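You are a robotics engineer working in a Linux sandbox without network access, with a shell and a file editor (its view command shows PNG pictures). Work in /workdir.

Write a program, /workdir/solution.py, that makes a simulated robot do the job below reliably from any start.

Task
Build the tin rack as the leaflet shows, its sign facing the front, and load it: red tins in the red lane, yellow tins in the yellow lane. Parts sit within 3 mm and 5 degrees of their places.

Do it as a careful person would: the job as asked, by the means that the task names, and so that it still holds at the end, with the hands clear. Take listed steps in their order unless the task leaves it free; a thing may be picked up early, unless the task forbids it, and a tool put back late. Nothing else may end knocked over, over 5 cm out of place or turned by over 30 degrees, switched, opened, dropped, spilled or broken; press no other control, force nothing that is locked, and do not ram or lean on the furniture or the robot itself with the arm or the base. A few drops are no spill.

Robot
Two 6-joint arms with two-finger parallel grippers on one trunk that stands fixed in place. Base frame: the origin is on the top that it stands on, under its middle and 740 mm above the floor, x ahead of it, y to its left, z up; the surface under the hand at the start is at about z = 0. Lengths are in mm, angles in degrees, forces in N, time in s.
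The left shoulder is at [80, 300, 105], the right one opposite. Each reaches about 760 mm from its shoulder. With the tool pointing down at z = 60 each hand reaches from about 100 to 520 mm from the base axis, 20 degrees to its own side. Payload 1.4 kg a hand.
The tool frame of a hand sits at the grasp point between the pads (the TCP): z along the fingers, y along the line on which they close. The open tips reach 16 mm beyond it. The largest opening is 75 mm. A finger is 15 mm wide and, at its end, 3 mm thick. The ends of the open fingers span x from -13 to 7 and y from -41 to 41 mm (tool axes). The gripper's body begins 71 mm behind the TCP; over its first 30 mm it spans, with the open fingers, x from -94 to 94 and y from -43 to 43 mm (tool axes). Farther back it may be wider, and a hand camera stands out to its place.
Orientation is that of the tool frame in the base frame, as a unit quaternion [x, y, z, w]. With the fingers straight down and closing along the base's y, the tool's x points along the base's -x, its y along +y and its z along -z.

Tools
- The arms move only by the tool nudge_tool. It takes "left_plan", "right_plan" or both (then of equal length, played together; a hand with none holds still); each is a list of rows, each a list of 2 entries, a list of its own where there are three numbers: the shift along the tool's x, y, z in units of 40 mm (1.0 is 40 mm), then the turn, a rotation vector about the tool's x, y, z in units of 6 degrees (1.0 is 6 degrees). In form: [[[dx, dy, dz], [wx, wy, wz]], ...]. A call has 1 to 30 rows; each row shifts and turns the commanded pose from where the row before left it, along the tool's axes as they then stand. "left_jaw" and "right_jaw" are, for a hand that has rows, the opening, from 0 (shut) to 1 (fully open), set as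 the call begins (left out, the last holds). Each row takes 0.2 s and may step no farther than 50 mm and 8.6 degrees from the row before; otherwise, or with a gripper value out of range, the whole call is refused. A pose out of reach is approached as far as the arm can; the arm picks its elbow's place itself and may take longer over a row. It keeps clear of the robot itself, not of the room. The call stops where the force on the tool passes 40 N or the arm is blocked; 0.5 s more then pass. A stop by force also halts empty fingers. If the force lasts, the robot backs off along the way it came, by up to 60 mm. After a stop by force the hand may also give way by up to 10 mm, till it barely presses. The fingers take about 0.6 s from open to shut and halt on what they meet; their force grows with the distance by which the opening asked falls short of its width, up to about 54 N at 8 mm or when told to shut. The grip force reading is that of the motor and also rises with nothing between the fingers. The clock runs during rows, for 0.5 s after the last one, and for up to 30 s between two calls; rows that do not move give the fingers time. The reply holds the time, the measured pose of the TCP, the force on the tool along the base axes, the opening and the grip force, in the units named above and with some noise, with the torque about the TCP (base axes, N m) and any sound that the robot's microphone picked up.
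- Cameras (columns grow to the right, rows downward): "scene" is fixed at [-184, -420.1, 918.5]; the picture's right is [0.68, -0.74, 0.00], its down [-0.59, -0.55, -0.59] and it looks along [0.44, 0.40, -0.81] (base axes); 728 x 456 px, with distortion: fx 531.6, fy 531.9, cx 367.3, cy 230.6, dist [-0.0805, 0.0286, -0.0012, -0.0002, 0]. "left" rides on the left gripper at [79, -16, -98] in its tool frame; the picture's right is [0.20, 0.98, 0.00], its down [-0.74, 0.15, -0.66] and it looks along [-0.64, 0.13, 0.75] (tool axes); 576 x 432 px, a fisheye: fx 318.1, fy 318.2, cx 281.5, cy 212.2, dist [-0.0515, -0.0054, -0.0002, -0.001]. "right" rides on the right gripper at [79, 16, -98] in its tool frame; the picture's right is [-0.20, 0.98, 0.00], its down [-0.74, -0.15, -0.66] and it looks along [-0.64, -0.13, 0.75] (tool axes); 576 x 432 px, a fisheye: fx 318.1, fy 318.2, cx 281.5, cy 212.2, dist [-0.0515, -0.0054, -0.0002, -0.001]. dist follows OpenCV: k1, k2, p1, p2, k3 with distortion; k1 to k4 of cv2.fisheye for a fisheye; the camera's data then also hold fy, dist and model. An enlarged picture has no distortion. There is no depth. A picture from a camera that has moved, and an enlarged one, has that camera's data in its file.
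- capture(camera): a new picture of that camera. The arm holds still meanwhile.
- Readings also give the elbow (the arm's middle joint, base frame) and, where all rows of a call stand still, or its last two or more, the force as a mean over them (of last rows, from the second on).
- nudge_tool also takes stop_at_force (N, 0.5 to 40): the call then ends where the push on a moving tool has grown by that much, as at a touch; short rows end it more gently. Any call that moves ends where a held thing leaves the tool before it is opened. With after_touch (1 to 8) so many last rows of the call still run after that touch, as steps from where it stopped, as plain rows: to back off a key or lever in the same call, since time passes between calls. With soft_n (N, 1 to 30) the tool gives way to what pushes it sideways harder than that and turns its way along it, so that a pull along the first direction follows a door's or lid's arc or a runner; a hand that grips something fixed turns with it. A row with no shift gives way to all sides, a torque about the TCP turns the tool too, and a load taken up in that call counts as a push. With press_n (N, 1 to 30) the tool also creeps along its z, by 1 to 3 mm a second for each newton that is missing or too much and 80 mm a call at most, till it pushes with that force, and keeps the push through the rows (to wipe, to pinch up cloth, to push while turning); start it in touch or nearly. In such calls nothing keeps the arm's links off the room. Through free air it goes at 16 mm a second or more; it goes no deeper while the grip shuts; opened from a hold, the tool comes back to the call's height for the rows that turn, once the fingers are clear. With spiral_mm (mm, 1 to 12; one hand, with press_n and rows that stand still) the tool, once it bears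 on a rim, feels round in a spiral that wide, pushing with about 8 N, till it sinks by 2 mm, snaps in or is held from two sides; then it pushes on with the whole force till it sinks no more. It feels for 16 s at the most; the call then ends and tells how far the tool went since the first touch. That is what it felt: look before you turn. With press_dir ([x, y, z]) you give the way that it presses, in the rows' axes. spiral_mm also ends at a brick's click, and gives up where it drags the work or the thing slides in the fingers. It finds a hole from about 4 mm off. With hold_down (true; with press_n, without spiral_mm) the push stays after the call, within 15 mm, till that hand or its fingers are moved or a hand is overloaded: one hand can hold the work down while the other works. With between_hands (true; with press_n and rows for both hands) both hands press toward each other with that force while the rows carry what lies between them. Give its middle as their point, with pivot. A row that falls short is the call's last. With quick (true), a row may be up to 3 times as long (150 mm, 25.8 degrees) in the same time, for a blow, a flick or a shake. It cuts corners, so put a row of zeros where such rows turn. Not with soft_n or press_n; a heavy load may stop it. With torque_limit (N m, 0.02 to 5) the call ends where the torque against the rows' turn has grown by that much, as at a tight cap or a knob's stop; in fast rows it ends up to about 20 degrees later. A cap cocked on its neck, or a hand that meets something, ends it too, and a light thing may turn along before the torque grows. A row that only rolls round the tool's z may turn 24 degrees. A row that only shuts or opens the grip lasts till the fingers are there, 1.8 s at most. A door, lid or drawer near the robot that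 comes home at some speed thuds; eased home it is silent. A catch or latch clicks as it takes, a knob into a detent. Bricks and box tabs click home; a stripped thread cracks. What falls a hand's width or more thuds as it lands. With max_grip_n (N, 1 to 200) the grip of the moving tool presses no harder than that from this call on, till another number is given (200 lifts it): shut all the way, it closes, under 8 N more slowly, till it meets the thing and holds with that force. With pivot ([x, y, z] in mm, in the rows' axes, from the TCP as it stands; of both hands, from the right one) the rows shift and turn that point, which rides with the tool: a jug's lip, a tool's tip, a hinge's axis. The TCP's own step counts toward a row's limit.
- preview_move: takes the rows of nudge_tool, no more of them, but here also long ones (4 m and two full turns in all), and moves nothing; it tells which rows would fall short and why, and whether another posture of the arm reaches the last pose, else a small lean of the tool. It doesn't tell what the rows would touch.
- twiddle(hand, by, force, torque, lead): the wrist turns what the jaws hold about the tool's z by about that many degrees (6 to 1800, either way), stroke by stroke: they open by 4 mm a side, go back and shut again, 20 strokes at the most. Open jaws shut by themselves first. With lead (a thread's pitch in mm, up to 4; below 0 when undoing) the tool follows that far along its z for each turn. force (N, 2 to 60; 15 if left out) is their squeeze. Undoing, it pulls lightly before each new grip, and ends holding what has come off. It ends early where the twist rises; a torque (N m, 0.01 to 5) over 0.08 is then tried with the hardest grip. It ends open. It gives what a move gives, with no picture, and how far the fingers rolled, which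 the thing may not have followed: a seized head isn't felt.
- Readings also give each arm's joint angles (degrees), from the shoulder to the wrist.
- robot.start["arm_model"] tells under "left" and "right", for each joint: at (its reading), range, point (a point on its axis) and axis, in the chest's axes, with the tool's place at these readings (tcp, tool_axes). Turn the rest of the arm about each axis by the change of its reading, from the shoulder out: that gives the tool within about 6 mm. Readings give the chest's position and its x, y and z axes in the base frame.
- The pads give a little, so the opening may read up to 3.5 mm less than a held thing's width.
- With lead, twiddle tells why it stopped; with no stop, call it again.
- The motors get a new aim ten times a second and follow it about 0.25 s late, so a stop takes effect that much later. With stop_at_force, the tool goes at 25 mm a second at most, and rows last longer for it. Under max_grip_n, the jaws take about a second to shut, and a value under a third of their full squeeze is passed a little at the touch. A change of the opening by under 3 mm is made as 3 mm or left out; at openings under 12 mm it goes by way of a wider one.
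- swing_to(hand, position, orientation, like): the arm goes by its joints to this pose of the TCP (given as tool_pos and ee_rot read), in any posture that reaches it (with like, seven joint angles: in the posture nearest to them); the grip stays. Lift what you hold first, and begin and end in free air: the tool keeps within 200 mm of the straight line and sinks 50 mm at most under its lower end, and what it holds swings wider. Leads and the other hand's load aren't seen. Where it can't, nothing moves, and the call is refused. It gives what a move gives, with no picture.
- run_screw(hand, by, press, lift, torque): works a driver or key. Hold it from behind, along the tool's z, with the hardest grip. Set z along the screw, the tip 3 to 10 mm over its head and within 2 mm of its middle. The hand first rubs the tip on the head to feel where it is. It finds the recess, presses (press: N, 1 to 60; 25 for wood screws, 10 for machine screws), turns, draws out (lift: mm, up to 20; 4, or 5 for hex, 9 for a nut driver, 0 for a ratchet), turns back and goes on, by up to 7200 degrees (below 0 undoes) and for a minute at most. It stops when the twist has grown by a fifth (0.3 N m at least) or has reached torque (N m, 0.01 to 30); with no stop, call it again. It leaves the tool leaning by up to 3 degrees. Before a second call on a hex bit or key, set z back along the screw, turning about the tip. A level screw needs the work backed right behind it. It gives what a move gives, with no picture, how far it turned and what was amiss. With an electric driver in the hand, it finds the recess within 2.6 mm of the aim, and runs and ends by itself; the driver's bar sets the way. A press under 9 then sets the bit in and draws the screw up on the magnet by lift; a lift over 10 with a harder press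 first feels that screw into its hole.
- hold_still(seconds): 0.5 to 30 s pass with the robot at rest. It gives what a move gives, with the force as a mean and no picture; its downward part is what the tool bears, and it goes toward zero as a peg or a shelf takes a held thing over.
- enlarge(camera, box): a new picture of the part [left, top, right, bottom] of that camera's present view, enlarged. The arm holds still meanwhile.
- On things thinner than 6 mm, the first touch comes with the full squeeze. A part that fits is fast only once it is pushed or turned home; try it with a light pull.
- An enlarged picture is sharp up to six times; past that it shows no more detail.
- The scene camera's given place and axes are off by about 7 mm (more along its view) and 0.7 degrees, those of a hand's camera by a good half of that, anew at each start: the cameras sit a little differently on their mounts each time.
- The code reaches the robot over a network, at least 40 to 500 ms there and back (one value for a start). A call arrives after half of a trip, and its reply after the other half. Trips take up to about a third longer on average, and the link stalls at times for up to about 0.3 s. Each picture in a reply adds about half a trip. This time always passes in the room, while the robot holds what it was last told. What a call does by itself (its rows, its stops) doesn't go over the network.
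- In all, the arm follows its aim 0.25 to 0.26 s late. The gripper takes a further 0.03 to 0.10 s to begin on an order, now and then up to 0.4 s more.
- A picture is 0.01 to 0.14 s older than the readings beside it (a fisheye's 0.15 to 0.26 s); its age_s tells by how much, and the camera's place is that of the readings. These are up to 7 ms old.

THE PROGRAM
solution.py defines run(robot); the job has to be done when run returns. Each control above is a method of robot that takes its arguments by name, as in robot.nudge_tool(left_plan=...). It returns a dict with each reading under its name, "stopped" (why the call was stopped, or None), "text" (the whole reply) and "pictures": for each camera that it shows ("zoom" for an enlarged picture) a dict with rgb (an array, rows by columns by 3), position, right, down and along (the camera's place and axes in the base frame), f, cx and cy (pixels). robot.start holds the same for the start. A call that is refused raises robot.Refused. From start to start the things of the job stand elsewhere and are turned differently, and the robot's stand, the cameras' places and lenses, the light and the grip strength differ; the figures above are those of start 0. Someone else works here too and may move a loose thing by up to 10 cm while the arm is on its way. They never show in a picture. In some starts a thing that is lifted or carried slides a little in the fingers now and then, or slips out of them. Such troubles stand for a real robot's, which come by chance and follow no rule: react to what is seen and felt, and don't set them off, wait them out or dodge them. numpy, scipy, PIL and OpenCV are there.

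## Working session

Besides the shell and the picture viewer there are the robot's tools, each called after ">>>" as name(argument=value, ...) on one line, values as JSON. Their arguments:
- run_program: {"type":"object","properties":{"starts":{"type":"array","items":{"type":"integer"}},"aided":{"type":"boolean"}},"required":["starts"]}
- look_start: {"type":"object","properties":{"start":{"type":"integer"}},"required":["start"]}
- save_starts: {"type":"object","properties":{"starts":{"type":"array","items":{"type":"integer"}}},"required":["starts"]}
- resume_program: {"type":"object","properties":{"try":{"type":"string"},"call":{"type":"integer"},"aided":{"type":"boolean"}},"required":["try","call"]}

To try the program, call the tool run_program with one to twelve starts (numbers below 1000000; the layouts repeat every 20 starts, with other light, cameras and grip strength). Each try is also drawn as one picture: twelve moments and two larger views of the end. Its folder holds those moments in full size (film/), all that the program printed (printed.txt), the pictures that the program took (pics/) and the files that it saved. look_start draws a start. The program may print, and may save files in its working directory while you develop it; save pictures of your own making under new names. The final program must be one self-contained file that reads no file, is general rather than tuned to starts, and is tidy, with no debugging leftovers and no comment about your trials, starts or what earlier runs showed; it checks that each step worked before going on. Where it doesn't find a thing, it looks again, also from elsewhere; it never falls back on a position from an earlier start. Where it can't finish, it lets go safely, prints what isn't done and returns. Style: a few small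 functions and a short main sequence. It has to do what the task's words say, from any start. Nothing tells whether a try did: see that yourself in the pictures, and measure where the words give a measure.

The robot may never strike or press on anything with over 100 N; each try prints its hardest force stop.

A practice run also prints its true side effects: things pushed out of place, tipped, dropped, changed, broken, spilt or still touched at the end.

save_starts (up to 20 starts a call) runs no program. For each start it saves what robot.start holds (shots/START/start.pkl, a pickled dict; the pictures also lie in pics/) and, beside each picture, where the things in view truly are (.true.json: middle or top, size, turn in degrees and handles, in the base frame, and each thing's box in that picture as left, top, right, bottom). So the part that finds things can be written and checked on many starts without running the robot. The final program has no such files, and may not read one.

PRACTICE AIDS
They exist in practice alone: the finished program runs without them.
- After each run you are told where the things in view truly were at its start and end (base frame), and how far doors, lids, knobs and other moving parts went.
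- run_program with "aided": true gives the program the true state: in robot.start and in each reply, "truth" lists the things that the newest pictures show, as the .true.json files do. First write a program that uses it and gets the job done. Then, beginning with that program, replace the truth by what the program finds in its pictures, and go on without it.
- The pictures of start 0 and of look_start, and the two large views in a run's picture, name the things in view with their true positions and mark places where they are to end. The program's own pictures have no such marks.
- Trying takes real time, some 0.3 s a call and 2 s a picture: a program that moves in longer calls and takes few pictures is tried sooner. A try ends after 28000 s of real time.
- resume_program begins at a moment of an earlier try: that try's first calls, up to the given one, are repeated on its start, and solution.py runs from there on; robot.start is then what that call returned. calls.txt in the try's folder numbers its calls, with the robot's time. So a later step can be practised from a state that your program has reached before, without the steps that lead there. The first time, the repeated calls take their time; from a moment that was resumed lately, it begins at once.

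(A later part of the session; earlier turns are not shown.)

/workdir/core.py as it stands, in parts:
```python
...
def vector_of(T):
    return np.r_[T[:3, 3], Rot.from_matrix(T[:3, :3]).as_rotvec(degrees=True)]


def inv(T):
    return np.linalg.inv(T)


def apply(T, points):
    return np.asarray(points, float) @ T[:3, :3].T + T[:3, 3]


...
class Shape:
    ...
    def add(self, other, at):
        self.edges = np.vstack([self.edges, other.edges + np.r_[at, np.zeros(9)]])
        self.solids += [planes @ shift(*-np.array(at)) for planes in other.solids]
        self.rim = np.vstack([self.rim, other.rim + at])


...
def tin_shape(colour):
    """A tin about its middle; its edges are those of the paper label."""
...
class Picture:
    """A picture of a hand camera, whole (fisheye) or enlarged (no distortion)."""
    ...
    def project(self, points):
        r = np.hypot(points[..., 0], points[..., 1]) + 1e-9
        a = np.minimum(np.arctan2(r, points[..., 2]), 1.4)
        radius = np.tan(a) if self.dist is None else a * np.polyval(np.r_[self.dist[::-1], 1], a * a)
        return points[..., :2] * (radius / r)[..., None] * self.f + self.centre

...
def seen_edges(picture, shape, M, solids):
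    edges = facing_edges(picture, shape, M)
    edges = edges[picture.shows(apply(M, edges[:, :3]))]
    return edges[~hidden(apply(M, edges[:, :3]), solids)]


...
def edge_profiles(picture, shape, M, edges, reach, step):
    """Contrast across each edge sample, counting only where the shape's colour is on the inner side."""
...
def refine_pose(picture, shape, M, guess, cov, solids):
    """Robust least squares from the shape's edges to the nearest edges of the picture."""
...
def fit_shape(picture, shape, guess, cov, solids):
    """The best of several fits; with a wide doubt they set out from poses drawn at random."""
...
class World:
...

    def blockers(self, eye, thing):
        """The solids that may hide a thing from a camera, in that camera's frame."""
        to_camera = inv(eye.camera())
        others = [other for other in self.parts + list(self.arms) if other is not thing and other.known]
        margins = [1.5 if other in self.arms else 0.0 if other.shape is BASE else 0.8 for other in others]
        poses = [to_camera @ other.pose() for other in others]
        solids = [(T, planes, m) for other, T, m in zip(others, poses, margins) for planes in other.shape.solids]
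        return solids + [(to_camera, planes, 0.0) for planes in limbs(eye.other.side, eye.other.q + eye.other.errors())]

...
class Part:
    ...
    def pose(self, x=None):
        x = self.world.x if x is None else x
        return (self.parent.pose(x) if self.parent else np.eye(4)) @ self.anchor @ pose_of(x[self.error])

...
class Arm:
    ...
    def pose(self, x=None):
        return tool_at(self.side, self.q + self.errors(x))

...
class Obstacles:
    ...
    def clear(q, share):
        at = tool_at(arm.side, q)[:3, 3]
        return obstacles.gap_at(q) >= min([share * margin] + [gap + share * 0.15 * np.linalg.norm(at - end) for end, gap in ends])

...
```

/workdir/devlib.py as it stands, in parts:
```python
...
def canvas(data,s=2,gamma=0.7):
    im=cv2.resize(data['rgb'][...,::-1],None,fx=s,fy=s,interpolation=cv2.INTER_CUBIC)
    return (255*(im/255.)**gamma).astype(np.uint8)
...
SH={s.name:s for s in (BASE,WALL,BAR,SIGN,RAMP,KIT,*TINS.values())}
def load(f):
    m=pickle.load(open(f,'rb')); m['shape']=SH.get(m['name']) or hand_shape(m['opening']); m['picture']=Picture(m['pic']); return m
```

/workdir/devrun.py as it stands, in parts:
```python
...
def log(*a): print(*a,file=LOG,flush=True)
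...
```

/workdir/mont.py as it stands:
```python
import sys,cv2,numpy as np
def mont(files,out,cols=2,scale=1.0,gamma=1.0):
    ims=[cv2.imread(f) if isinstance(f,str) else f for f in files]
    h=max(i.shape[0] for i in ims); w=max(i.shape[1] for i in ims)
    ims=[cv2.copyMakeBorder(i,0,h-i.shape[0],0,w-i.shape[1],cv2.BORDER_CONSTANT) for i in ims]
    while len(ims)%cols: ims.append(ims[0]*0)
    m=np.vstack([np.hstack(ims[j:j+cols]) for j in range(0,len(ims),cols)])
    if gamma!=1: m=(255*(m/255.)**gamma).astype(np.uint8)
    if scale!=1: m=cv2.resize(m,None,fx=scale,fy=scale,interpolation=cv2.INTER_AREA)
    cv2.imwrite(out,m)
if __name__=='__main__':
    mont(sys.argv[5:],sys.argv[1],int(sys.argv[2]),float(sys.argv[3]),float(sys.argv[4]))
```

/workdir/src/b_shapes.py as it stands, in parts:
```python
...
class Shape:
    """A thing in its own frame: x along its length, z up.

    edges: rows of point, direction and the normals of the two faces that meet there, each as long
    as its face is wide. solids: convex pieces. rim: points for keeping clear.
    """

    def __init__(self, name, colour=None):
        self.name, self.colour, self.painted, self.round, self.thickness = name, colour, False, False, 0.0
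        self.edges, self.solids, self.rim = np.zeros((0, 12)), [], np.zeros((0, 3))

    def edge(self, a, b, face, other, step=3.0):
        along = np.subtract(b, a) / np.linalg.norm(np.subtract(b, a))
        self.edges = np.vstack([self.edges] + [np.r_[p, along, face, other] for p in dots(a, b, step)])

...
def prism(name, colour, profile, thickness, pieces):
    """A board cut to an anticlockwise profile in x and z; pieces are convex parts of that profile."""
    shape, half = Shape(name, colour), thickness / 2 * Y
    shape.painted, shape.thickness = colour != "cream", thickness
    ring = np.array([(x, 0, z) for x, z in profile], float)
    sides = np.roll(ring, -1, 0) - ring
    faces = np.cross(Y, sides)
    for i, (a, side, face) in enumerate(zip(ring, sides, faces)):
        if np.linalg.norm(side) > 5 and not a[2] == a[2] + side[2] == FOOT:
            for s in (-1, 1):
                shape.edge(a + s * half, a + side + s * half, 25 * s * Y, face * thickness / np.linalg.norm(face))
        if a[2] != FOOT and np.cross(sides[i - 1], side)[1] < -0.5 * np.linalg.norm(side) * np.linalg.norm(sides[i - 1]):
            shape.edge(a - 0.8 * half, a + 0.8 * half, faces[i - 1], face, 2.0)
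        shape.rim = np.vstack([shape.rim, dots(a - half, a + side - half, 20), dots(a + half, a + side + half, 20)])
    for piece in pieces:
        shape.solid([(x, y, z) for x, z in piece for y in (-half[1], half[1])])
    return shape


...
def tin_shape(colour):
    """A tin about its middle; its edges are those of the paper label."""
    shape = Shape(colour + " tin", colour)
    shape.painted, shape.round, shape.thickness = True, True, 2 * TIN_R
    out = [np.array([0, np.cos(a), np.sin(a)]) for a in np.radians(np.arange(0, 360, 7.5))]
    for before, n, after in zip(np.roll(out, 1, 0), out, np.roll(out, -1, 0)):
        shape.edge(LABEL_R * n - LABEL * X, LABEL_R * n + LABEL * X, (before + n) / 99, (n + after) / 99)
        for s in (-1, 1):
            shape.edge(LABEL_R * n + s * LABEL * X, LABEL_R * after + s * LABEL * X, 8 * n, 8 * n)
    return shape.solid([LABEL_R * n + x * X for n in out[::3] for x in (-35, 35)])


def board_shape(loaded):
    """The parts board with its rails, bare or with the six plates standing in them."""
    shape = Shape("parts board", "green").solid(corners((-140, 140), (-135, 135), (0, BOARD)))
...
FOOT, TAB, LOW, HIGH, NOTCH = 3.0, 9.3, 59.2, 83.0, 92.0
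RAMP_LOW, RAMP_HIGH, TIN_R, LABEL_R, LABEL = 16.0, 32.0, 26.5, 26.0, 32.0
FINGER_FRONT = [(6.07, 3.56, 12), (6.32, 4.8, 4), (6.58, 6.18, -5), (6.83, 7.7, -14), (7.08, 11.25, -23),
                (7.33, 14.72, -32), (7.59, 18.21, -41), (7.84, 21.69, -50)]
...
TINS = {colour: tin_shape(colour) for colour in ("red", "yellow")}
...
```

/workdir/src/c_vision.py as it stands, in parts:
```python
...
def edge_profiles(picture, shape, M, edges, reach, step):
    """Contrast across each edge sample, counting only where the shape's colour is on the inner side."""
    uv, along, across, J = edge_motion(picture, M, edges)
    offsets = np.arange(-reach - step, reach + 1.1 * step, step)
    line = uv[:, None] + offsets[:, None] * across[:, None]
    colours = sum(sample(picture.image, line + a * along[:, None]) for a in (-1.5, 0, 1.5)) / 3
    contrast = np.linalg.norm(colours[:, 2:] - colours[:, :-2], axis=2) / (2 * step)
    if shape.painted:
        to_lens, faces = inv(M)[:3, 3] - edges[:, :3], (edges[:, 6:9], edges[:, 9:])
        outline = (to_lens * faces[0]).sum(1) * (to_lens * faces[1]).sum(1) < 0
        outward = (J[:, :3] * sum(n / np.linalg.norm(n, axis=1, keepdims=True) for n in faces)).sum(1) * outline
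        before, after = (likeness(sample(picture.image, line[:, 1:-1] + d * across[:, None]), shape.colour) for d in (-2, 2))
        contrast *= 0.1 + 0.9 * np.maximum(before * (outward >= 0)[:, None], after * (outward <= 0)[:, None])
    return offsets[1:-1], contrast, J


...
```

View /workdir/v/m0.png

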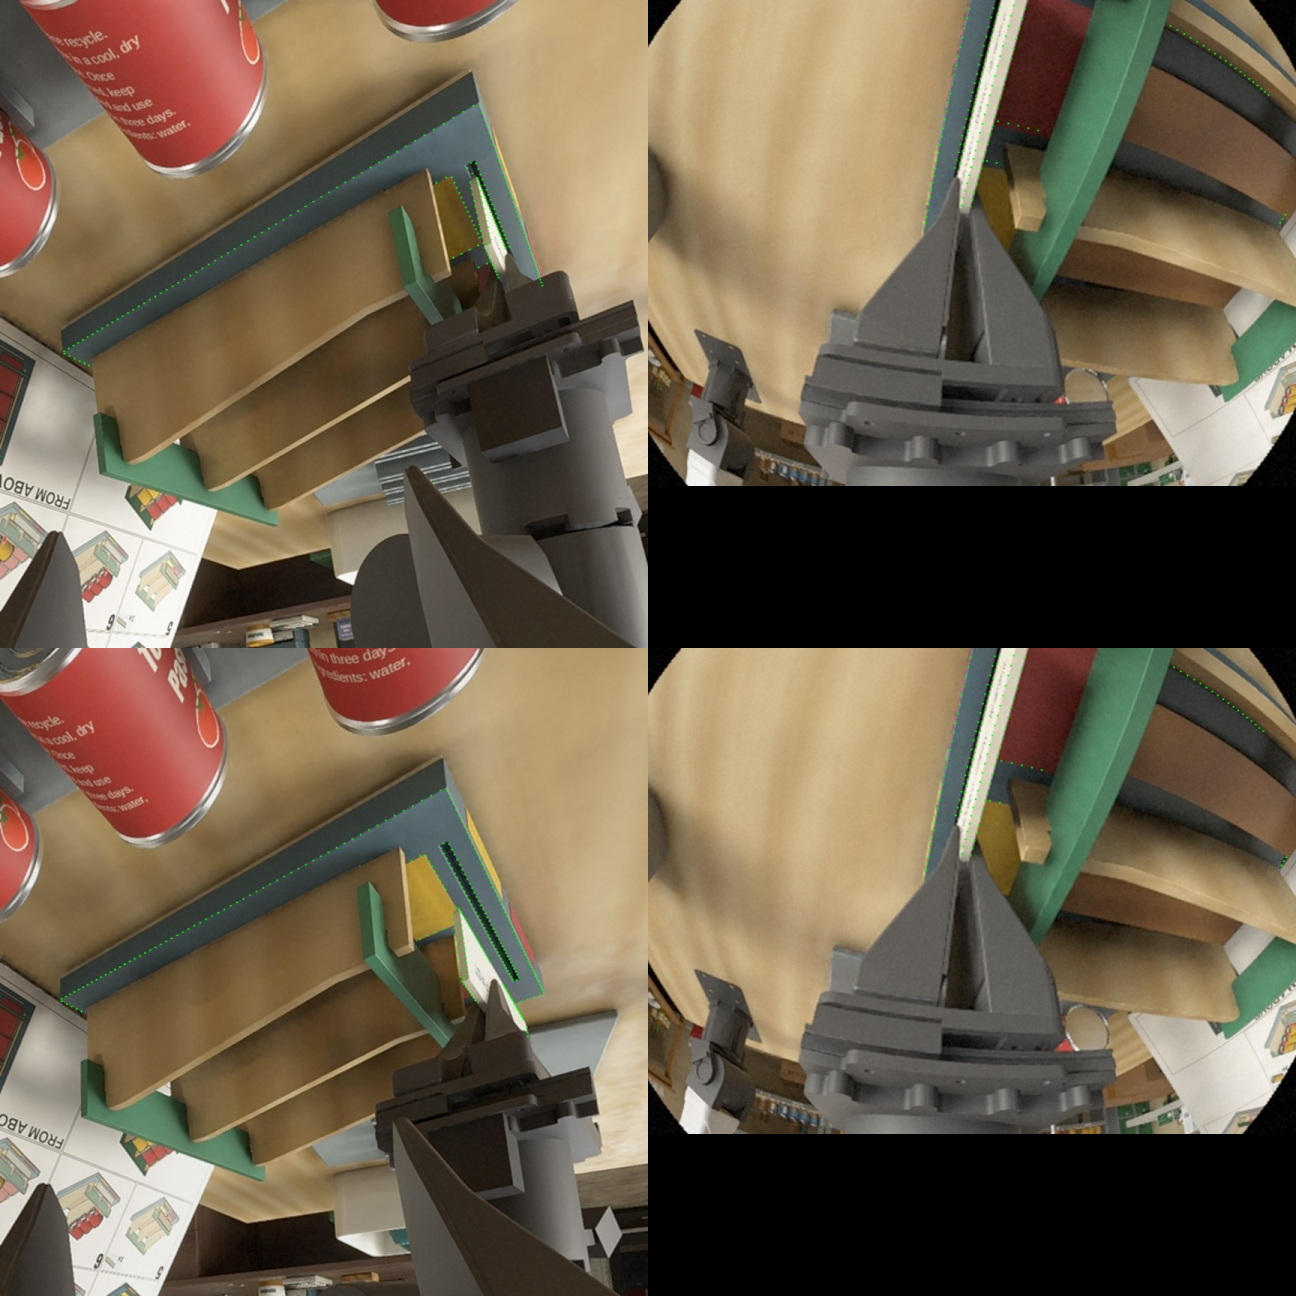

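```bash
cd /workdir; sed -n '/checkpoint 8 /,/checkpoint 8m1/p' runs/027_start43/log.txt | grep -v "^hover" | sed 's/ s \[.*//; s/  */ /g' | cut -c1-130 | grep -v "^#.* r 5 p"| head -64; D=runs/027_start43;  python3 mont.py v/m0.png 2 0.75 1 $D/o105.jpg $D/o107.jpg $D/o109.jpg $D/o111.jpg
```

```text
== checkpoint 8 call 406 real 866 {'nudg': 598, 'prev': 31, 'capt': 105, 'enla': 82}
home? True [249.47 131.03 -24.85 -0.05 -0.22 177.74] 368.3 -24.9
grip red tin 0.78 [ 0. 0. -2.5] [-0.42 0. -0.91] [ 0. -1. 0.] [-40. -31. 63.8 10. 0. 0. ] right
#408 530s l 14 p [347.9 400.3 172.6] f [-0. -0. 0.] q [-16 15 76 86 90 -20] g 13.0 
#410 534s r 16 {'right_jaw': 1.0} p [414.2 -94.3 88.6] f [-4. -2. -0.] q [ 26 25 82 63 65 -66] g 75.0 
 o104 r red tin 0.64/0.36/70 d [ 1.97 1.61 -2.42 0.31 0.38 0.33]
 o105 r red tin 0.67/0.54/67 d [ 0.77 0.49 -0.32 0.05 0.18 0.1 ]
#414 538s r 3 p [415.8 -67.3 33.8] f [-0. 0. 1.] q [ 29 30 87 52 66 -62] g 75.0 
#415 539s r 3 {'right_jaw': 0.0} p [416.2 -67.7 33.7] f [ 0. -0. 0.] q [ 29 30 87 52 66 -62] g 52.4 
#416 540s r 6 p [414.7 -68.6 74.8] f [-1. -1. -3.] q [ 29 29 78 62 66 -62] g 52.4 
#418 544s r 13 p [278.9 166.7 132.3] f [-3. -5. -4.] q [ 66 43 45 66 84 -31] g 52.4 
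 o106 r base 0.96/0.92/50 d [-2.23 0.46 3.09 0.2 0.51 -0.07]
 o106 r cross bar 0.81/0.15/109 d [ 0.14 -0.13 0.21 0.04 0.01 -0.05]
 o106 r cross bar 1.00/1.00/110 d [-0.63 -0.21 -0.02 -0.08 -0.14 0.05]
 o106 r wall 1.00/1.00/81 d [-0.12 -0.21 0.13 0.14 0.06 0. ]
 o106 r wall 0.97/0.93/151 d [-0.14 -0.08 0.07 0.18 0.01 -0.09]
 o106 r wall 0.00/0.00/0 d [ 0. 0. -0. 0. -0. -0.]
 o106 r red tin 0.80/0.46/41 d [-0.61 0.05 0.09 -0.01 -0.12 -0.26]
 o107 r base 0.97/0.81/37 d [-1.15 1.62 1.28 0.17 0.32 -0.18]
 o107 r cross bar 0.82/0.20/116 d [-0.26 0.16 -0.1 -0.06 0.02 -0.09]
 o107 r cross bar 0.99/0.98/105 d [ 0.45 0.2 -0.25 -0.18 -0.04 -0. ]
 o107 r wall 0.94/0.89/71 d [ 0.02 -0.07 -0.02 0.17 0.04 -0.01]
 o107 r wall 0.97/0.93/149 d [ 0.01 -0.02 0.01 0.16 0.04 -0.05]
 o107 r wall 0.00/0.00/0 d [-0. -0. -0. 0. 0. -0.]
 o107 r red tin 0.74/0.51/42 d [-0.42 0.01 -0.01 -0. 0.14 -0.02]
change 1.8
entry (0, 0) [-0.65 1.39 5.91 -0.21 0.17 0.15] lean 0.3
felt [-4.98 8.42 38.2 0.63 2.5 -0.49] 40.9
 o108 r base 1.00/1.00/34 d [-0.46 0.74 1.55 0.1 0.22 -0.22]
 o108 r cross bar 0.81/0.21/118 d [-0.58 0.06 -0.36 0.01 0.06 0.15]
 o108 r cross bar 0.99/0.98/97 d [-1.01 -0.02 -0.11 0.02 0.05 0.19]
 o108 r wall 0.99/0.97/69 d [-0.07 0.06 0.04 0.06 0.02 0.05]
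 o108 r wall 0.97/0.92/148 d [ 0.07 -0.09 0.02 0.07 0.04 0.02]
 o108 r wall 0.00/0.00/0 d [ 0. 0. 0. 0. -0. -0.]
 o108 r red tin 0.79/0.53/42 d [-0.01 -0.03 0.3 0.04 -1.55 -0.02]
change 2.18
entry (1.5, 1) [ 1.67 2.12 5.38 -0.08 -0.16 0.08] lean 0.4
felt [-3.96 8.45 36.98 0.71 2.25 -0.32] 39.6
 o109 r base 1.00/1.00/20 d [-1.49 1.04 1.67 0.17 0.31 -0.05]
 o109 r cross bar 0.82/0.40/117 d [-0.17 -0.12 -0.04 0.05 0.01 -0. ]
 o109 r cross bar 0.99/0.97/88 d [ 0.1 0.02 0.08 -0.05 0. 0. ]
 o109 r wall 0.88/0.75/68 d [-0.14 -0.09 0.05 0.09 0.03 0.03]
 o109 r wall 0.97/0.95/149 d [ 0.04 -0.13 0.03 0.07 0.02 0.01]
 o109 r wall 0.00/0.00/0 d [ 0. 0. -0. 0. 0. 0.]
 o109 r red tin 0.27/0.07/41 d [ 0.1 0.02 -0.23 -0. -0.24 -0.03]
 o109 r red tin 0.94/0.75/36 d [-3.74 -0.03 0.14 -0. -4.32 -0. ]
change 5.73
 o110 r base 1.00/1.00/14 d [-0.88 0.54 0.89 0.09 0.17 -0.01]
 o110 r cross bar 0.82/0.31/119 d [-0.86 0.3 0.7 0.11 0.17 -0.03]
 o110 r cross bar 0.97/0.91/74 d [-0.38 0.12 0.06 -0.01 0.09 0.05]
 o110 r wall 0.74/0.57/69 d [-0.06 0.08 0.04 0.02 0.04 0.02]
 o110 r wall 0.97/0.67/144 d [ 0.04 -0.04 0.01 0.01 0.02 -0. ]
 o110 r wall 0.00/0.00/0 d [ 0. 0. 0. -0. -0. -0.]
 o110 r red tin 0.83/0.70/36 d [-0.08 0. -0.1 0.02 -0.05 -0.04]
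change 0.53
entry (-1.5, -1) [-0.99 0.11 6.07 -0.11 0.01 0. ] lean 0.5
felt [-9.65 6.47 32.43 0.7 2.61 -0.51] 35.0
#448 587s r 6 p [285.6 161.1 114.7] f [ 2. 6. -0.] q [ 63 34 67 48 80 -32] g 52.4 
 o111 r base 1.00/1.00/15 d [-1.13 0.75 0.95 0.11 0.19 -0.03]
 o111 r cross bar 0.78/0.31/120 d [-0.72 0.49 0.13 0.09 0.1 -0.07]
 o111 r cross bar 0.97/0.91/73 d [-0.39 0.28 0.72 0.08 0.1 0.05]
 o111 r wall 0.86/0.75/66 d [-0.05 0.1 0.1 0.05 0.06 0.01]
 o111 r wall 0.99/0.93/145 d [ 0.07 -0.05 0.01 0.02 0.02 0. ]
 o111 r wall 0.00/0.00/0 d [ 0. -0. 0. -0. 0. 0.]
```

View /workdir/v/m0.png

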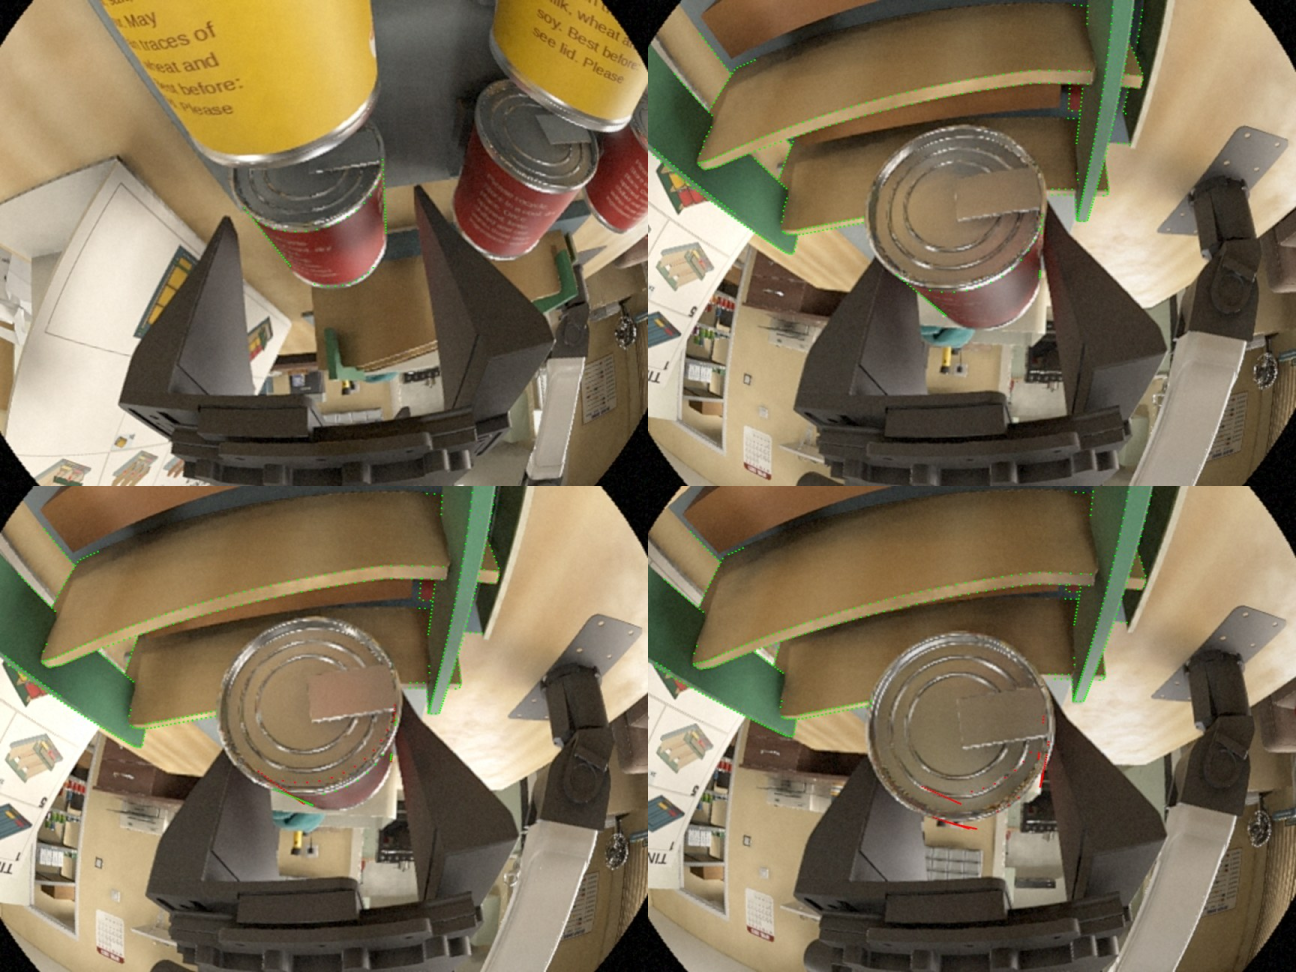

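```bash
cd /workdir; cat devlib.py; cat > t16.py <<'E'
from devlib import *
out=[]
for r,k in (('027_start43','107'),('027_start43','105'),('027_start42','102'),('027_start41','168')):
    f=sorted(glob.glob(f'runs/{r}/m{k}_*.pkl'),key=lambda s:int(s.split('_')[-1][:-4]))[-1]
    m=load(f); s=4; im=canvas(m['pic'],s); P=m['picture']
    a=np.radians(np.arange(0,360,5))
    for x,R,c in ((35,26.5,(0,255,255)),(-35,26.5,(0,255,255)),(32,26,(0,255,0)),(-32,26,(0,255,0))):
        for u,v in P.project(apply(m['pose'],np.c_[0*a+x,R*np.cos(a),R*np.sin(a)])): cv2.circle(im,(int((u+.5)*s),int((v+.5)*s)),1,c,-1)
    c=(P.project(apply(m['pose'],[[0,0,0]]))[0]*s).astype(int); im=cv2.copyMakeBorder(im,500,500,500,500,0)
    out.append(im[c[1]+500-400:c[1]+500+260,c[0]+500-330:c[0]+500+330])
cv2.imwrite('v/m0.png',np.vstack([np.hstack(out[:2]),np.hstack(out[2:])]))
E
python3 t16.py
```

```text
import pickle, sys, time
sys.path.insert(0,'/workdir')
from core import *
import core
np.set_printoptions(precision=2,suppress=True,linewidth=170)
class Fake:
    def __init__(s,start): s.start=start
def truth_pose(t):
    """shape, pose (may be ambiguous for ramps)"""
    n=t['name']; c=np.array(t['centre'],float); yaw=t['yaw']; z0=t['foot_top_z'][0]
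    if n=='tin rack base': return BASE, shift(c[0],c[1],z0)@turn(Z,yaw)
    if n=='lane wall': return WALL, shift(c[0],c[1],z0)@turn(Z,yaw+90)
    if n=='cross bar': return BAR, shift(c[0],c[1],z0)@turn(Z,yaw)
    if n=='rack sign': return SIGN, shift(c[0],c[1],z0)@turn(Z,yaw)
    if n=='lane ramp': return RAMP, shift(c[0],c[1],c[2]-16)@turn(Z,yaw+90)
    if n=='tomato paste tin': return TINS['red'], shift(*c)@turn(Z,yaw)
    if n=='chilli paste tin': return TINS['yellow'], shift(*c)@turn(Z,yaw)
    return None,None
def draw(img,picture,shape,M,solids,s=1,colour=(0,255,0)):
    e=seen_edges(picture,shape,M,solids)
    for u,v in picture.project(apply(M,e[:,:3])):
        cv2.circle(img,(int((u+0.5)*s*16-8),int((v+0.5)*s*16-8)),10,colour,-1,cv2.LINE_AA,4)
def canvas(data,s=2,gamma=0.7):
    im=cv2.resize(data['rgb'][...,::-1],None,fx=s,fy=s,interpolation=cv2.INTER_CUBIC)
    return (255*(im/255.)**gamma).astype(np.uint8)
import glob,os
SH={s.name:s for s in (BASE,WALL,BAR,SIGN,RAMP,KIT,*TINS.values())}
def load(f):
    m=pickle.load(open(f,'rb')); m['shape']=SH.get(m['name']) or hand_shape(m['opening']); m['picture']=Picture(m['pic']); return m
```

View /workdir/v/m0.png

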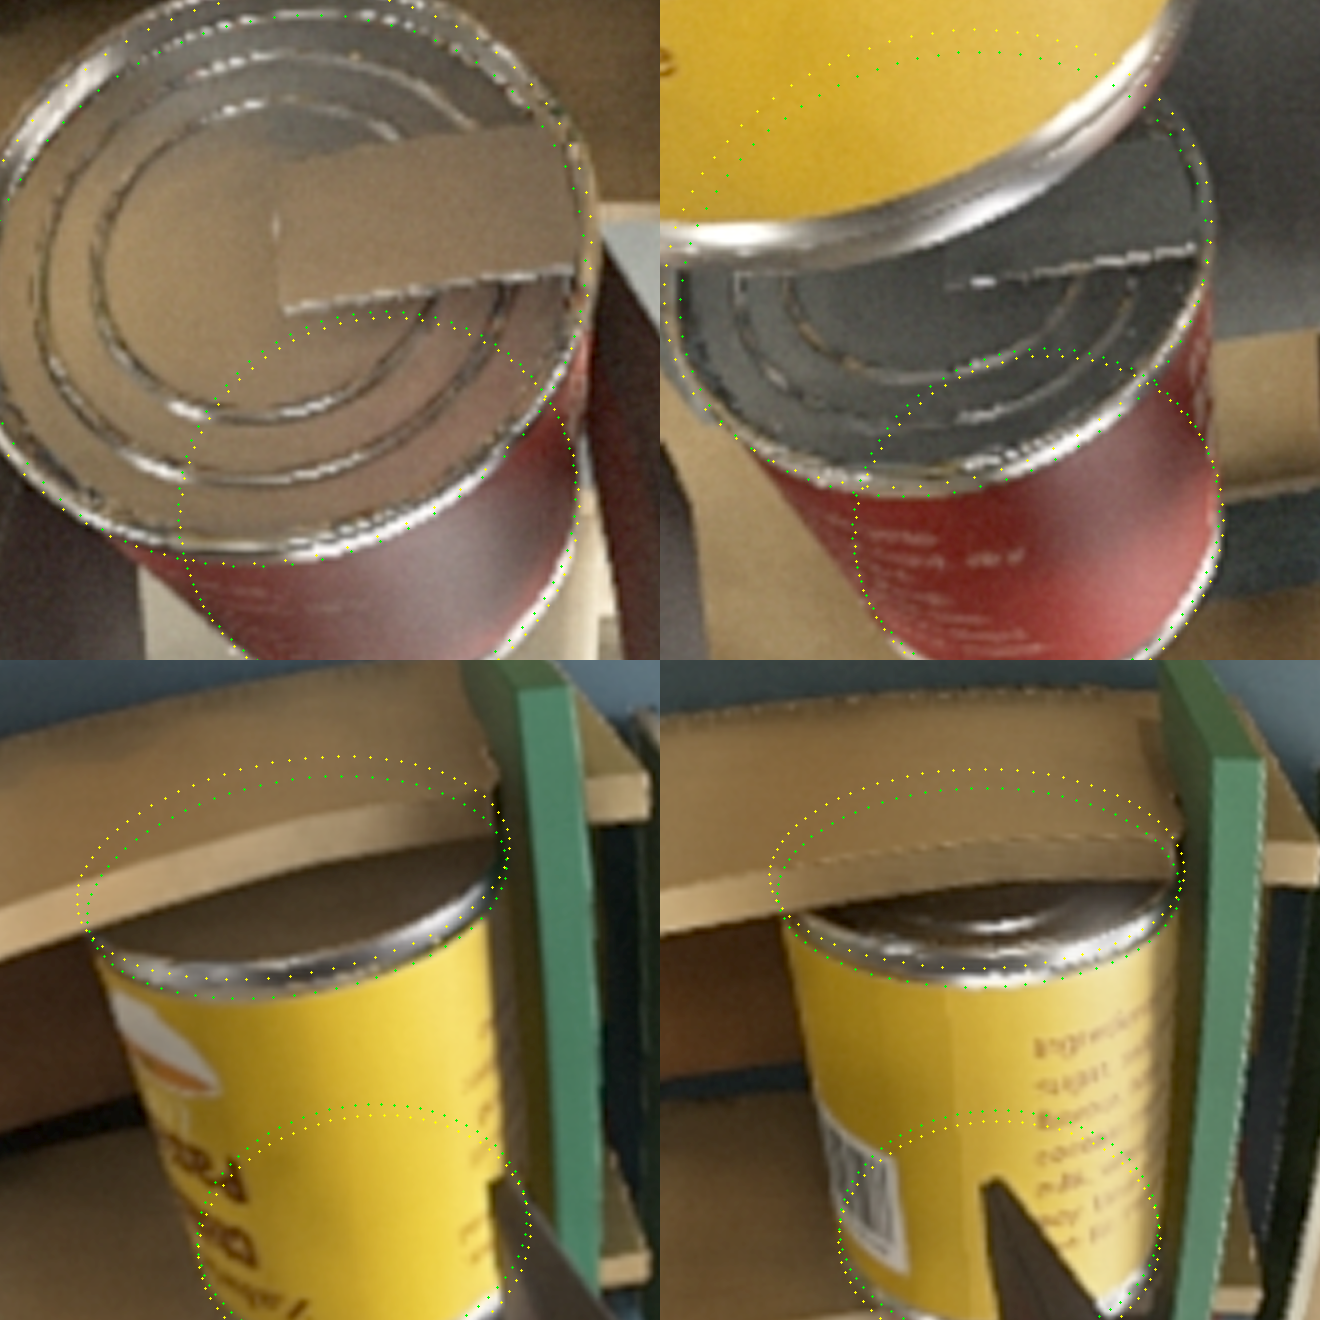

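```bash
cd /workdir
cat > t17.py <<'E'
from devlib import *
import re
# residuals of tin edges by group
rows=[]
for r in ('025_start35','027_start41','027_start42','027_start43'):
    for f in sorted(glob.glob(f'runs/{r}/m*_*.pkl')):
        if int(f.split('/m')[-1][:3])<60: continue
        m=load(f)
        if not m['shape'].round: continue
        P,sh,M=m['picture'],m['shape'],m['pose']
        e=seen_edges(P,sh,M,m['blockers'])
        if len(e)<20: continue
        off,con,J=edge_profiles(P,sh,M,e,4,0.5)
        k=con.argmax(1); g=np.linalg.norm(J[:,:3],axis=1)
        lens=inv(M)[:3,3]; s=np.sign(lens[0]); ang=np.degrees(np.arctan2(np.hypot(*lens[1:]),abs(lens[0])))
        side=abs(e[:,3])>0.9; near=~side&(e[:,0]*s>0); far=~side&~near
        rad=e[:,:3]*[0,1,1]/26; dr=(J[:,:3]*rad).sum(1); dx=J[:,0]*np.sign(e[:,0])
        fit=refine_pose(P,sh,M,m['guess'],m['cov'],m['blockers'])
        st=lambda w:((abs(off[k][w])<1.1)&(con.max(1)[w]>2.5)).mean() if w.any() else np.nan
        rows.append((ang,np.linalg.norm(lens),fit.share,side.sum(),st(side),near.sum(),st(near),far.sum(),st(far),np.nanmedian(off[k][side]/dr[side]) if side.any() else np.nan,np.median(con.max(1)[side]) if side.any() else np.nan,sh.colour=='red'))
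R=np.array(rows)
for lo,hi in ((0,35),(35,45),(45,55),(55,90)):
  for red in (0,1):
    w=(R[:,0]>=lo)&(R[:,0]<hi)&(R[:,-1]==red); 
    if w.any(): print(lo,hi,w.sum(),np.nanmean(R[w],0))
E
python3 t17.py 2>/dev/null; cat > t18.py <<'E'
from devlib import *
out=[]
for k in sys.argv[1:]:
    r,k=k.split(':'); f=sorted(glob.glob(f'runs/{r}*/m{k}_*.pkl'),key=lambda s:int(s.split('_')[-1][:-4]))
    m=[m for m in map(load,f) if m['shape'].round][-1]; s=2.5; im=canvas(m['pic'],s); P=m['picture']; sh=m['shape']
    fit=fit_shape(P,sh,m['guess'],m['cov'],m['blockers']); M=fit.pose; print(k,round(fit.share,2),round(fit.support,2),fit.count,vector_of(inv(m['guess'])@M))
    e=seen_edges(P,sh,M,m['blockers']); off,con,J=edge_profiles(P,sh,M,e,2,0.5); ok=(abs(off[con.argmax(1)])<1.1)&(con.max(1)>2.5)
    for (u,v),o in zip(P.project(apply(M,e[:,:3])),ok): cv2.circle(im,(int((u+.5)*s),int((v+.5)*s)),2,(0,255,0) if o else (255,0,255),-1)
    c=(P.project(apply(M,[[0,0,0]]))[0]*s).astype(int); im=cv2.copyMakeBorder(im,500,500,500,500,0)
    out.append(im[c[1]+500-270:c[1]+500+190,c[0]+500-210:c[0]+500+210])
n=len(out)//2
cv2.imwrite('v/m0.png',np.vstack([np.hstack(out[:n]),np.hstack(out[n:])]))
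E
python3 t18.py 027_start41:176 027_start42:104 027_start42:092 027_start41:170 027_start42:110 027_start41:144
```

```text
0 35 10 [ 27.74 155.55   0.72  38.3    0.69  13.7    0.55   6.1    0.95   0.    14.26   0.  ]
0 35 53 [ 22.34 140.58   0.66  33.74   0.67   8.87   0.58   4.11   0.57  -0.02  17.34   1.  ]
35 45 23 [ 40.39 135.8    0.86  30.57   0.86  16.52   0.75  13.74   0.59  -0.02  24.47   0.  ]
35 45 20 [ 39.44 156.74   0.81  36.15   0.78  16.3    0.69  12.95   0.62  -0.02  23.69   1.  ]
45 55 20 [ 51.08 153.6    0.78  36.25   0.84  17.4    0.66  14.7    0.63  -0.04  28.41   0.  ]
45 55 14 [ 50.74 204.     0.74  36.93   0.69  17.07   0.6   13.64   0.62  -0.13  18.98   1.  ]
55 90 11 [ 62.6  169.8    0.83  39.36   0.89  18.27   0.75  16.09   0.52   0.    30.97   0.  ]
55 90 5 [ 59.42 217.93   0.79  39.8    0.7   17.4    0.69  14.6    0.72   0.    18.73   1.  ]
176 0.54 0.15 63 [-0.33 -0.32 -0.09 -0.04  0.03  0.01]
104 0.88 0.75 74 [ 5.03  0.81 -2.05  0.08  2.56 -0.2 ]
092 0.54 0.35 67 [ 0.92  1.16  1.23 -0.11 -0.06  0.09]
170 0.65 0.33 74 [ 1.04  1.29 -0.65  0.17 -0.05  0.21]
110 0.88 0.75 72 [-4.41 -0.37 -1.06 -0.03 -2.11 -0.24]
144 0.67 0.48 70 [-0.82  0.22 -0.19 -0.14  0.22 -0.03]
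```

View /workdir/v/m0.png

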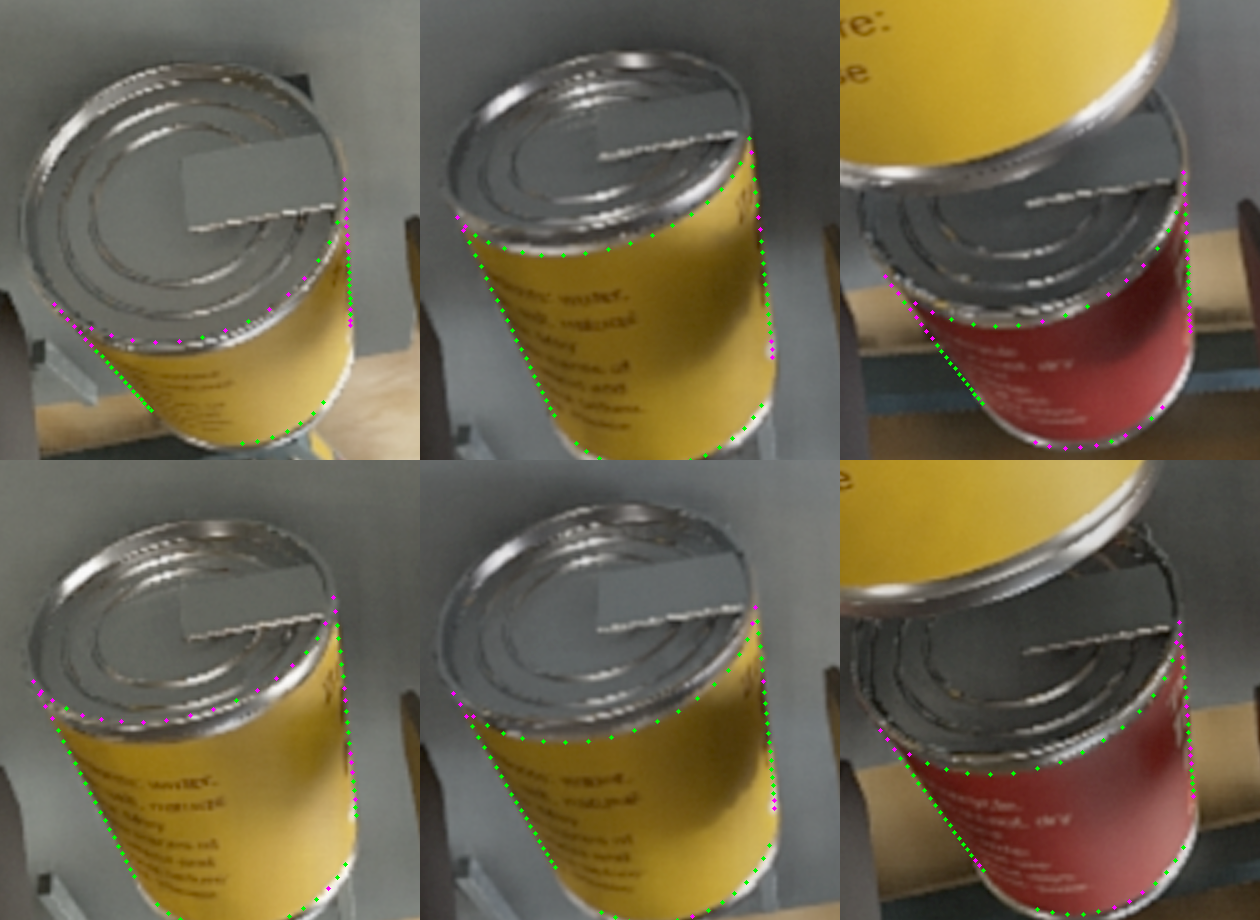

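```bash
cd /workdir; cat > t19.py <<'E'
from devlib import *
ms=[]
for r in ('025_start35','027_start41','027_start42','027_start43'):
    seen=set()
    for f in sorted(glob.glob(f'runs/{r}/m*_*.pkl')):
        n=int(f.split('/m')[-1][:3])
        if n<60 or n in seen: continue
        m=load(f)
        if not m['shape'].round: continue
        seen.add(n); lens=inv(m['pose'])[:3,3]; m['ang']=np.degrees(np.arctan2(np.hypot(*lens[1:]),abs(lens[0]))); m['f']=f
        if len(seen_edges(m['picture'],m['shape'],m['pose'],m['blockers']))>=30: ms.append(m)
pickle.dump([{k:v for k,v in m.items() if k not in('shape','picture')} for m in ms],open('tins.pkl','wb'))
ms=[m for m in ms if m['ang']>33][::2]; print(len(ms))
for L in (30.5,31,31.5,32):
  for R in (25.6,26,26.3,26.6):
    core.LABEL,core.LABEL_R=L,R; sh={c:tin_shape(c) for c in('red','yellow')}; S=[]
    for m in ms:
        cov=m['cov']+np.diag([4,1,1,0,0,0.2])
        f=fit_shape(m['picture'],sh[m['shape'].colour],m['pose'],cov,m['blockers']); S.append((f.share,f.support,np.log(f.information[0,0]+1e-9)))
    print(L,R,np.mean(S,0),np.percentile(np.array(S)[:,0],10).round(2),flush=True)
E
OMP_NUM_THREADS=1 python3 t19.py
```

```text
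47
30.5 25.6 [0.84 0.67 3.83] 0.72
30.5 26 [0.88 0.74 3.87] 0.82
30.5 26.3 [0.87 0.7  3.86] 0.78
30.5 26.6 [0.84 0.65 3.75] 0.74
31 25.6 [0.83 0.64 3.78] 0.69
31 26 [0.84 0.65 3.81] 0.72
31 26.3 [0.86 0.71 3.78] 0.77
31 26.6 [0.87 0.72 3.81] 0.8
31.5 25.6 [0.82 0.61 3.71] 0.72
31.5 26 [0.84 0.65 3.75] 0.75
31.5 26.3 [0.84 0.65 3.73] 0.74
31.5 26.6 [0.85 0.68 3.71] 0.7
32 25.6 [0.81 0.58 3.66] 0.67
32 26 [0.83 0.62 3.66] 0.73
32 26.3 [0.83 0.63 3.7 ] 0.74
32 26.6 [0.83 0.62 3.64] 0.73
```

```bash
cd /workdir; cat > t19.py <<'E'
from devlib import *
ms=pickle.load(open('tins.pkl','rb'))
for m in ms: m['picture']=Picture(m['pic']); m['shape']=SH[m['name']]
ms=[m for m in ms if m['ang']>33][int(sys.argv[1])::2]
for L in (29,29.5,30,30.5,31):
  for R in (25.7,26,26.25,26.5):
    core.LABEL,core.LABEL_R=L,R; sh={c:tin_shape(c) for c in('red','yellow')}; S=[]
    for m in ms:
        cov=m['cov']+np.diag([4,1,1,0,0,0.2])
        f=fit_shape(m['picture'],sh[m['shape'].colour],m['pose'],cov,m['blockers']); S.append((f.share,f.support,np.log(f.information[0,0]+1e-9),np.linalg.norm(f.pose[:3,3])/np.linalg.norm(m['pose'][:3,3])*100-100))
    print(L,R,np.mean(S,0),np.percentile(np.array(S)[:,0],10).round(2),flush=True)
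E
OMP_NUM_THREADS=1 python3 t19.py 0 > /tmp/a & OMP_NUM_THREADS=1 python3 t19.py 1 > /tmp/b; wait; paste /tmp/a /tmp/b
```

```text
29 25.7 [ 0.8   0.52  3.59 -1.21] 0.7	29 25.7 [ 0.81  0.52  3.53 -0.96] 0.72
29 26 [ 0.78  0.48  3.48 -0.3 ] 0.7	29 26 [ 0.77  0.43  3.56 -0.26] 0.68
29 26.25 [0.75 0.42 3.35 0.43] 0.68	29 26.25 [0.75 0.36 3.44 0.38] 0.67
29 26.5 [0.73 0.34 3.41 1.02] 0.65	29 26.5 [0.73 0.33 3.51 0.86] 0.64
29.5 25.7 [ 0.84  0.64  3.74 -1.17] 0.71	29.5 25.7 [ 0.86  0.66  3.9  -1.08] 0.76
29.5 26 [ 0.8   0.52  3.62 -0.3 ] 0.7	29.5 26 [ 0.82  0.56  3.53 -0.01] 0.72
29.5 26.25 [0.79 0.49 3.6  0.41] 0.7	29.5 26.25 [0.8  0.48 3.59 0.5 ] 0.72
29.5 26.5 [0.76 0.46 3.4  1.14] 0.68	29.5 26.5 [0.76 0.39 3.61 0.91] 0.65
30 25.7 [ 0.87  0.71  3.92 -1.06] 0.79	30 25.7 [ 0.88  0.73  4.01 -0.91] 0.81
30 26 [ 0.86  0.68  3.8  -0.25] 0.75	30 26 [ 0.87  0.69  3.91 -0.09] 0.76
30 26.25 [0.84 0.64 3.77 0.41] 0.72	30 26.25 [0.86 0.63 3.77 0.64] 0.75
30 26.5 [0.79 0.54 3.66 1.1 ] 0.69	30 26.5 [0.81 0.55 3.6  1.21] 0.7
30.5 25.7 [ 0.85  0.69  3.85 -0.85] 0.74	30.5 25.7 [ 0.86  0.68  3.93 -0.68] 0.78
30.5 26 [ 0.88  0.74  3.87 -0.04] 0.82	30.5 26 [0.89 0.74 3.96 0.09] 0.82
30.5 26.25 [0.87 0.71 3.87 0.6 ] 0.78	30.5 26.25 [0.89 0.72 3.96 0.71] 0.8
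30.5 26.5 [0.85 0.67 3.81 1.24] 0.75	30.5 26.5 [0.86 0.68 3.87 1.32] 0.76
31 25.7 [ 0.83  0.63  3.78 -0.73] 0.71	31 25.7 [ 0.85  0.63  3.85 -0.57] 0.71
31 26 [0.84 0.65 3.81 0.11] 0.72	31 26 [0.86 0.66 3.85 0.16] 0.73
31 26.25 [0.86 0.7  3.78 0.76] 0.76	31 26.25 [0.88 0.69 3.89 0.88] 0.78
31 26.5 [0.87 0.74 3.82 1.47] 0.8	31 26.5 [0.88 0.71 3.87 1.49] 0.82
```

```bash
cd /workdir; python3 - <<'E'
def sub(p,a,b,n=1):
    p='src/'+p; s=open(p).read(); assert s.count(a)>=1,(p,a); open(p,'w').write(s.replace(a,b) if n==0 else s.replace(a,b,n))
sub('b_shapes.py','''    as its face is wide. solids: convex pieces. rim: points for keeping clear.''','''    as its face is wide. solids: convex pieces. rim: points for keeping clear. painted: how far from
    its middle the faces have its colour.''')
sub('b_shapes.py','= name, colour, False, False, 0.0','= name, colour, 0.0, False, 0.0')
sub('b_shapes.py','shape.painted, shape.thickness = colour != "cream", thickness','shape.painted, shape.thickness = 0.0 if colour == "cream" else np.inf, thickness')
sub('b_shapes.py','''    """A tin about its middle; its edges are those of the paper label."""
    shape = Shape(colour + " tin", colour)
    shape.painted, shape.round, shape.thickness = True, True, 2 * TIN_R
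''','''    """A tin about its middle; its edges are those of the paper label and the outlines of its two beads."""
    shape = Shape(colour + " tin", colour)
    shape.painted, shape.round, shape.thickness = LABEL + 1, True, 2 * TIN_R
''')
sub('b_shapes.py','''8 * n, 8 * n)
''','''8 * n, 8 * n)
            across = [np.cos(a) * n + np.sin(a) * s * X for a in np.radians(np.arange(-15, 76, 15))]
            for inner, m, outer in zip(across[::2], across[1::2], across[2::2]):
                point = (RIM_R - BEAD) * n + (RIM_X - BEAD) * s * X + BEAD * m
                shape.edge(point, point + after - before, inner / 99, outer / 99)
''')
sub('b_shapes.py','26.5, 26.0, 32.0\n','26.5, 26.0, 30.5\nRIM_R, RIM_X, BEAD = 26.5, 35.0, 1.3\n')
sub('b_shapes.py','shape.edge(point, point + after - before,','shape.edge(point + before - after, point + after - before,')
sub('c_vision.py','''        contrast *= 0.1 + 0.9 * np.maximum(before * (outward >= 0)[:, None], after * (outward <= 0)[:, None])
''','''        coloured = np.maximum(before * (outward >= 0)[:, None], after * (outward <= 0)[:, None])
        contrast *= np.where(abs(edges[:, :1]) < shape.painted, 0.1 + 0.9 * coloured, 0.5)
''')
E
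python3 build.py devrun.py
cat > t19.py <<'E'
from devlib import *
ms=pickle.load(open('tins.pkl','rb'))
for m in ms: m['picture']=Picture(m['pic']); m['shape']=SH[m['name']]
ms=[m for m in ms if m['ang']>28][int(sys.argv[1])::2]
import copy
lab={}
for c in('red','yellow'):
    s=copy.copy(TINS[c]); s.edges=s.edges[abs(s.edges[:,0])<31]; lab[c]=s
A=[];
for m in ms:
    f=fit_shape(m['picture'],lab[m['shape'].colour],m['pose'],m['cov']+np.diag([4,1,1,0,0,0.2]),m['blockers'])
    if f.share<0.8: continue
    e=seen_edges(m['picture'],m['shape'],f.pose,m['blockers']); e=e[abs(e[:,0])>31]
    if not len(e): continue
    off,con,J=edge_profiles(m['picture'],m['shape'],f.pose,e,6,0.5); n=e[:,6:9]+e[:,9:]; n/=np.linalg.norm(n,axis=1,keepdims=True)
    g=(J[:,:3]*n).sum(1); s=np.sign(inv(f.pose)[0,3])
    for i in range(len(e)):
        mm=off/g[i]; o=np.argsort(mm); A.append((e[i,0]*s>0,round(np.degrees(np.arcsin(abs(n[i,0])))),np.interp(np.arange(-2,2.01,0.25),mm[o],con[i][o])))
print('            ',np.arange(-2,2.01,0.25))
for near in (1,0):
    for ph in (0,30,60):
        w=[a[2]/(a[2]+8) for a in A if a[0]==near and a[1]==ph]
        if w: print(near,ph,len(w),np.mean(w,0))
E
OMP_NUM_THREADS=1 python3 t19.py 0 > /tmp/a & OMP_NUM_THREADS=1 python3 t19.py 1 > /tmp/b; wait; cat /tmp/a /tmp/b
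```

```text
             [-2.   -1.75 -1.5  -1.25 -1.   -0.75 -0.5  -0.25  0.    0.25  0.5   0.75  1.    1.25  1.5   1.75  2.  ]
1 0 203 [0.3  0.34 0.42 0.45 0.43 0.42 0.4  0.45 0.51 0.48 0.38 0.26 0.18 0.13 0.11 0.1  0.1 ]
1 30 240 [0.23 0.25 0.33 0.41 0.43 0.42 0.41 0.42 0.44 0.44 0.38 0.29 0.2  0.15 0.12 0.11 0.11]
1 60 474 [0.27 0.29 0.33 0.39 0.45 0.48 0.49 0.53 0.54 0.52 0.45 0.34 0.24 0.19 0.16 0.14 0.13]
0 0 416 [0.36 0.43 0.5  0.55 0.57 0.57 0.56 0.57 0.59 0.59 0.57 0.53 0.45 0.36 0.28 0.23 0.2 ]
0 30 521 [0.56 0.56 0.55 0.53 0.54 0.56 0.58 0.58 0.56 0.56 0.57 0.55 0.51 0.44 0.36 0.29 0.25]
0 60 55 [0.64 0.65 0.64 0.62 0.6  0.58 0.53 0.52 0.57 0.6  0.6  0.57 0.52 0.44 0.35 0.25 0.19]
             [-2.   -1.75 -1.5  -1.25 -1.   -0.75 -0.5  -0.25  0.    0.25  0.5   0.75  1.    1.25  1.5   1.75  2.  ]
1 0 216 [0.29 0.33 0.39 0.43 0.43 0.42 0.41 0.44 0.48 0.46 0.38 0.26 0.17 0.13 0.12 0.11 0.11]
1 30 287 [0.24 0.27 0.34 0.42 0.46 0.45 0.43 0.43 0.44 0.43 0.39 0.3  0.2  0.14 0.11 0.1  0.1 ]
1 60 543 [0.25 0.27 0.34 0.43 0.49 0.5  0.5  0.52 0.53 0.52 0.46 0.36 0.25 0.18 0.14 0.14 0.14]
0 0 440 [0.37 0.44 0.49 0.54 0.56 0.56 0.54 0.56 0.59 0.59 0.57 0.52 0.44 0.35 0.27 0.22 0.18]
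0 30 581 [0.57 0.57 0.56 0.54 0.54 0.55 0.57 0.58 0.59 0.58 0.58 0.57 0.52 0.44 0.36 0.3  0.25]
0 60 19 [0.62 0.53 0.51 0.56 0.56 0.52 0.51 0.54 0.52 0.62 0.68 0.74 0.73 0.68 0.59 0.51 0.46]
```

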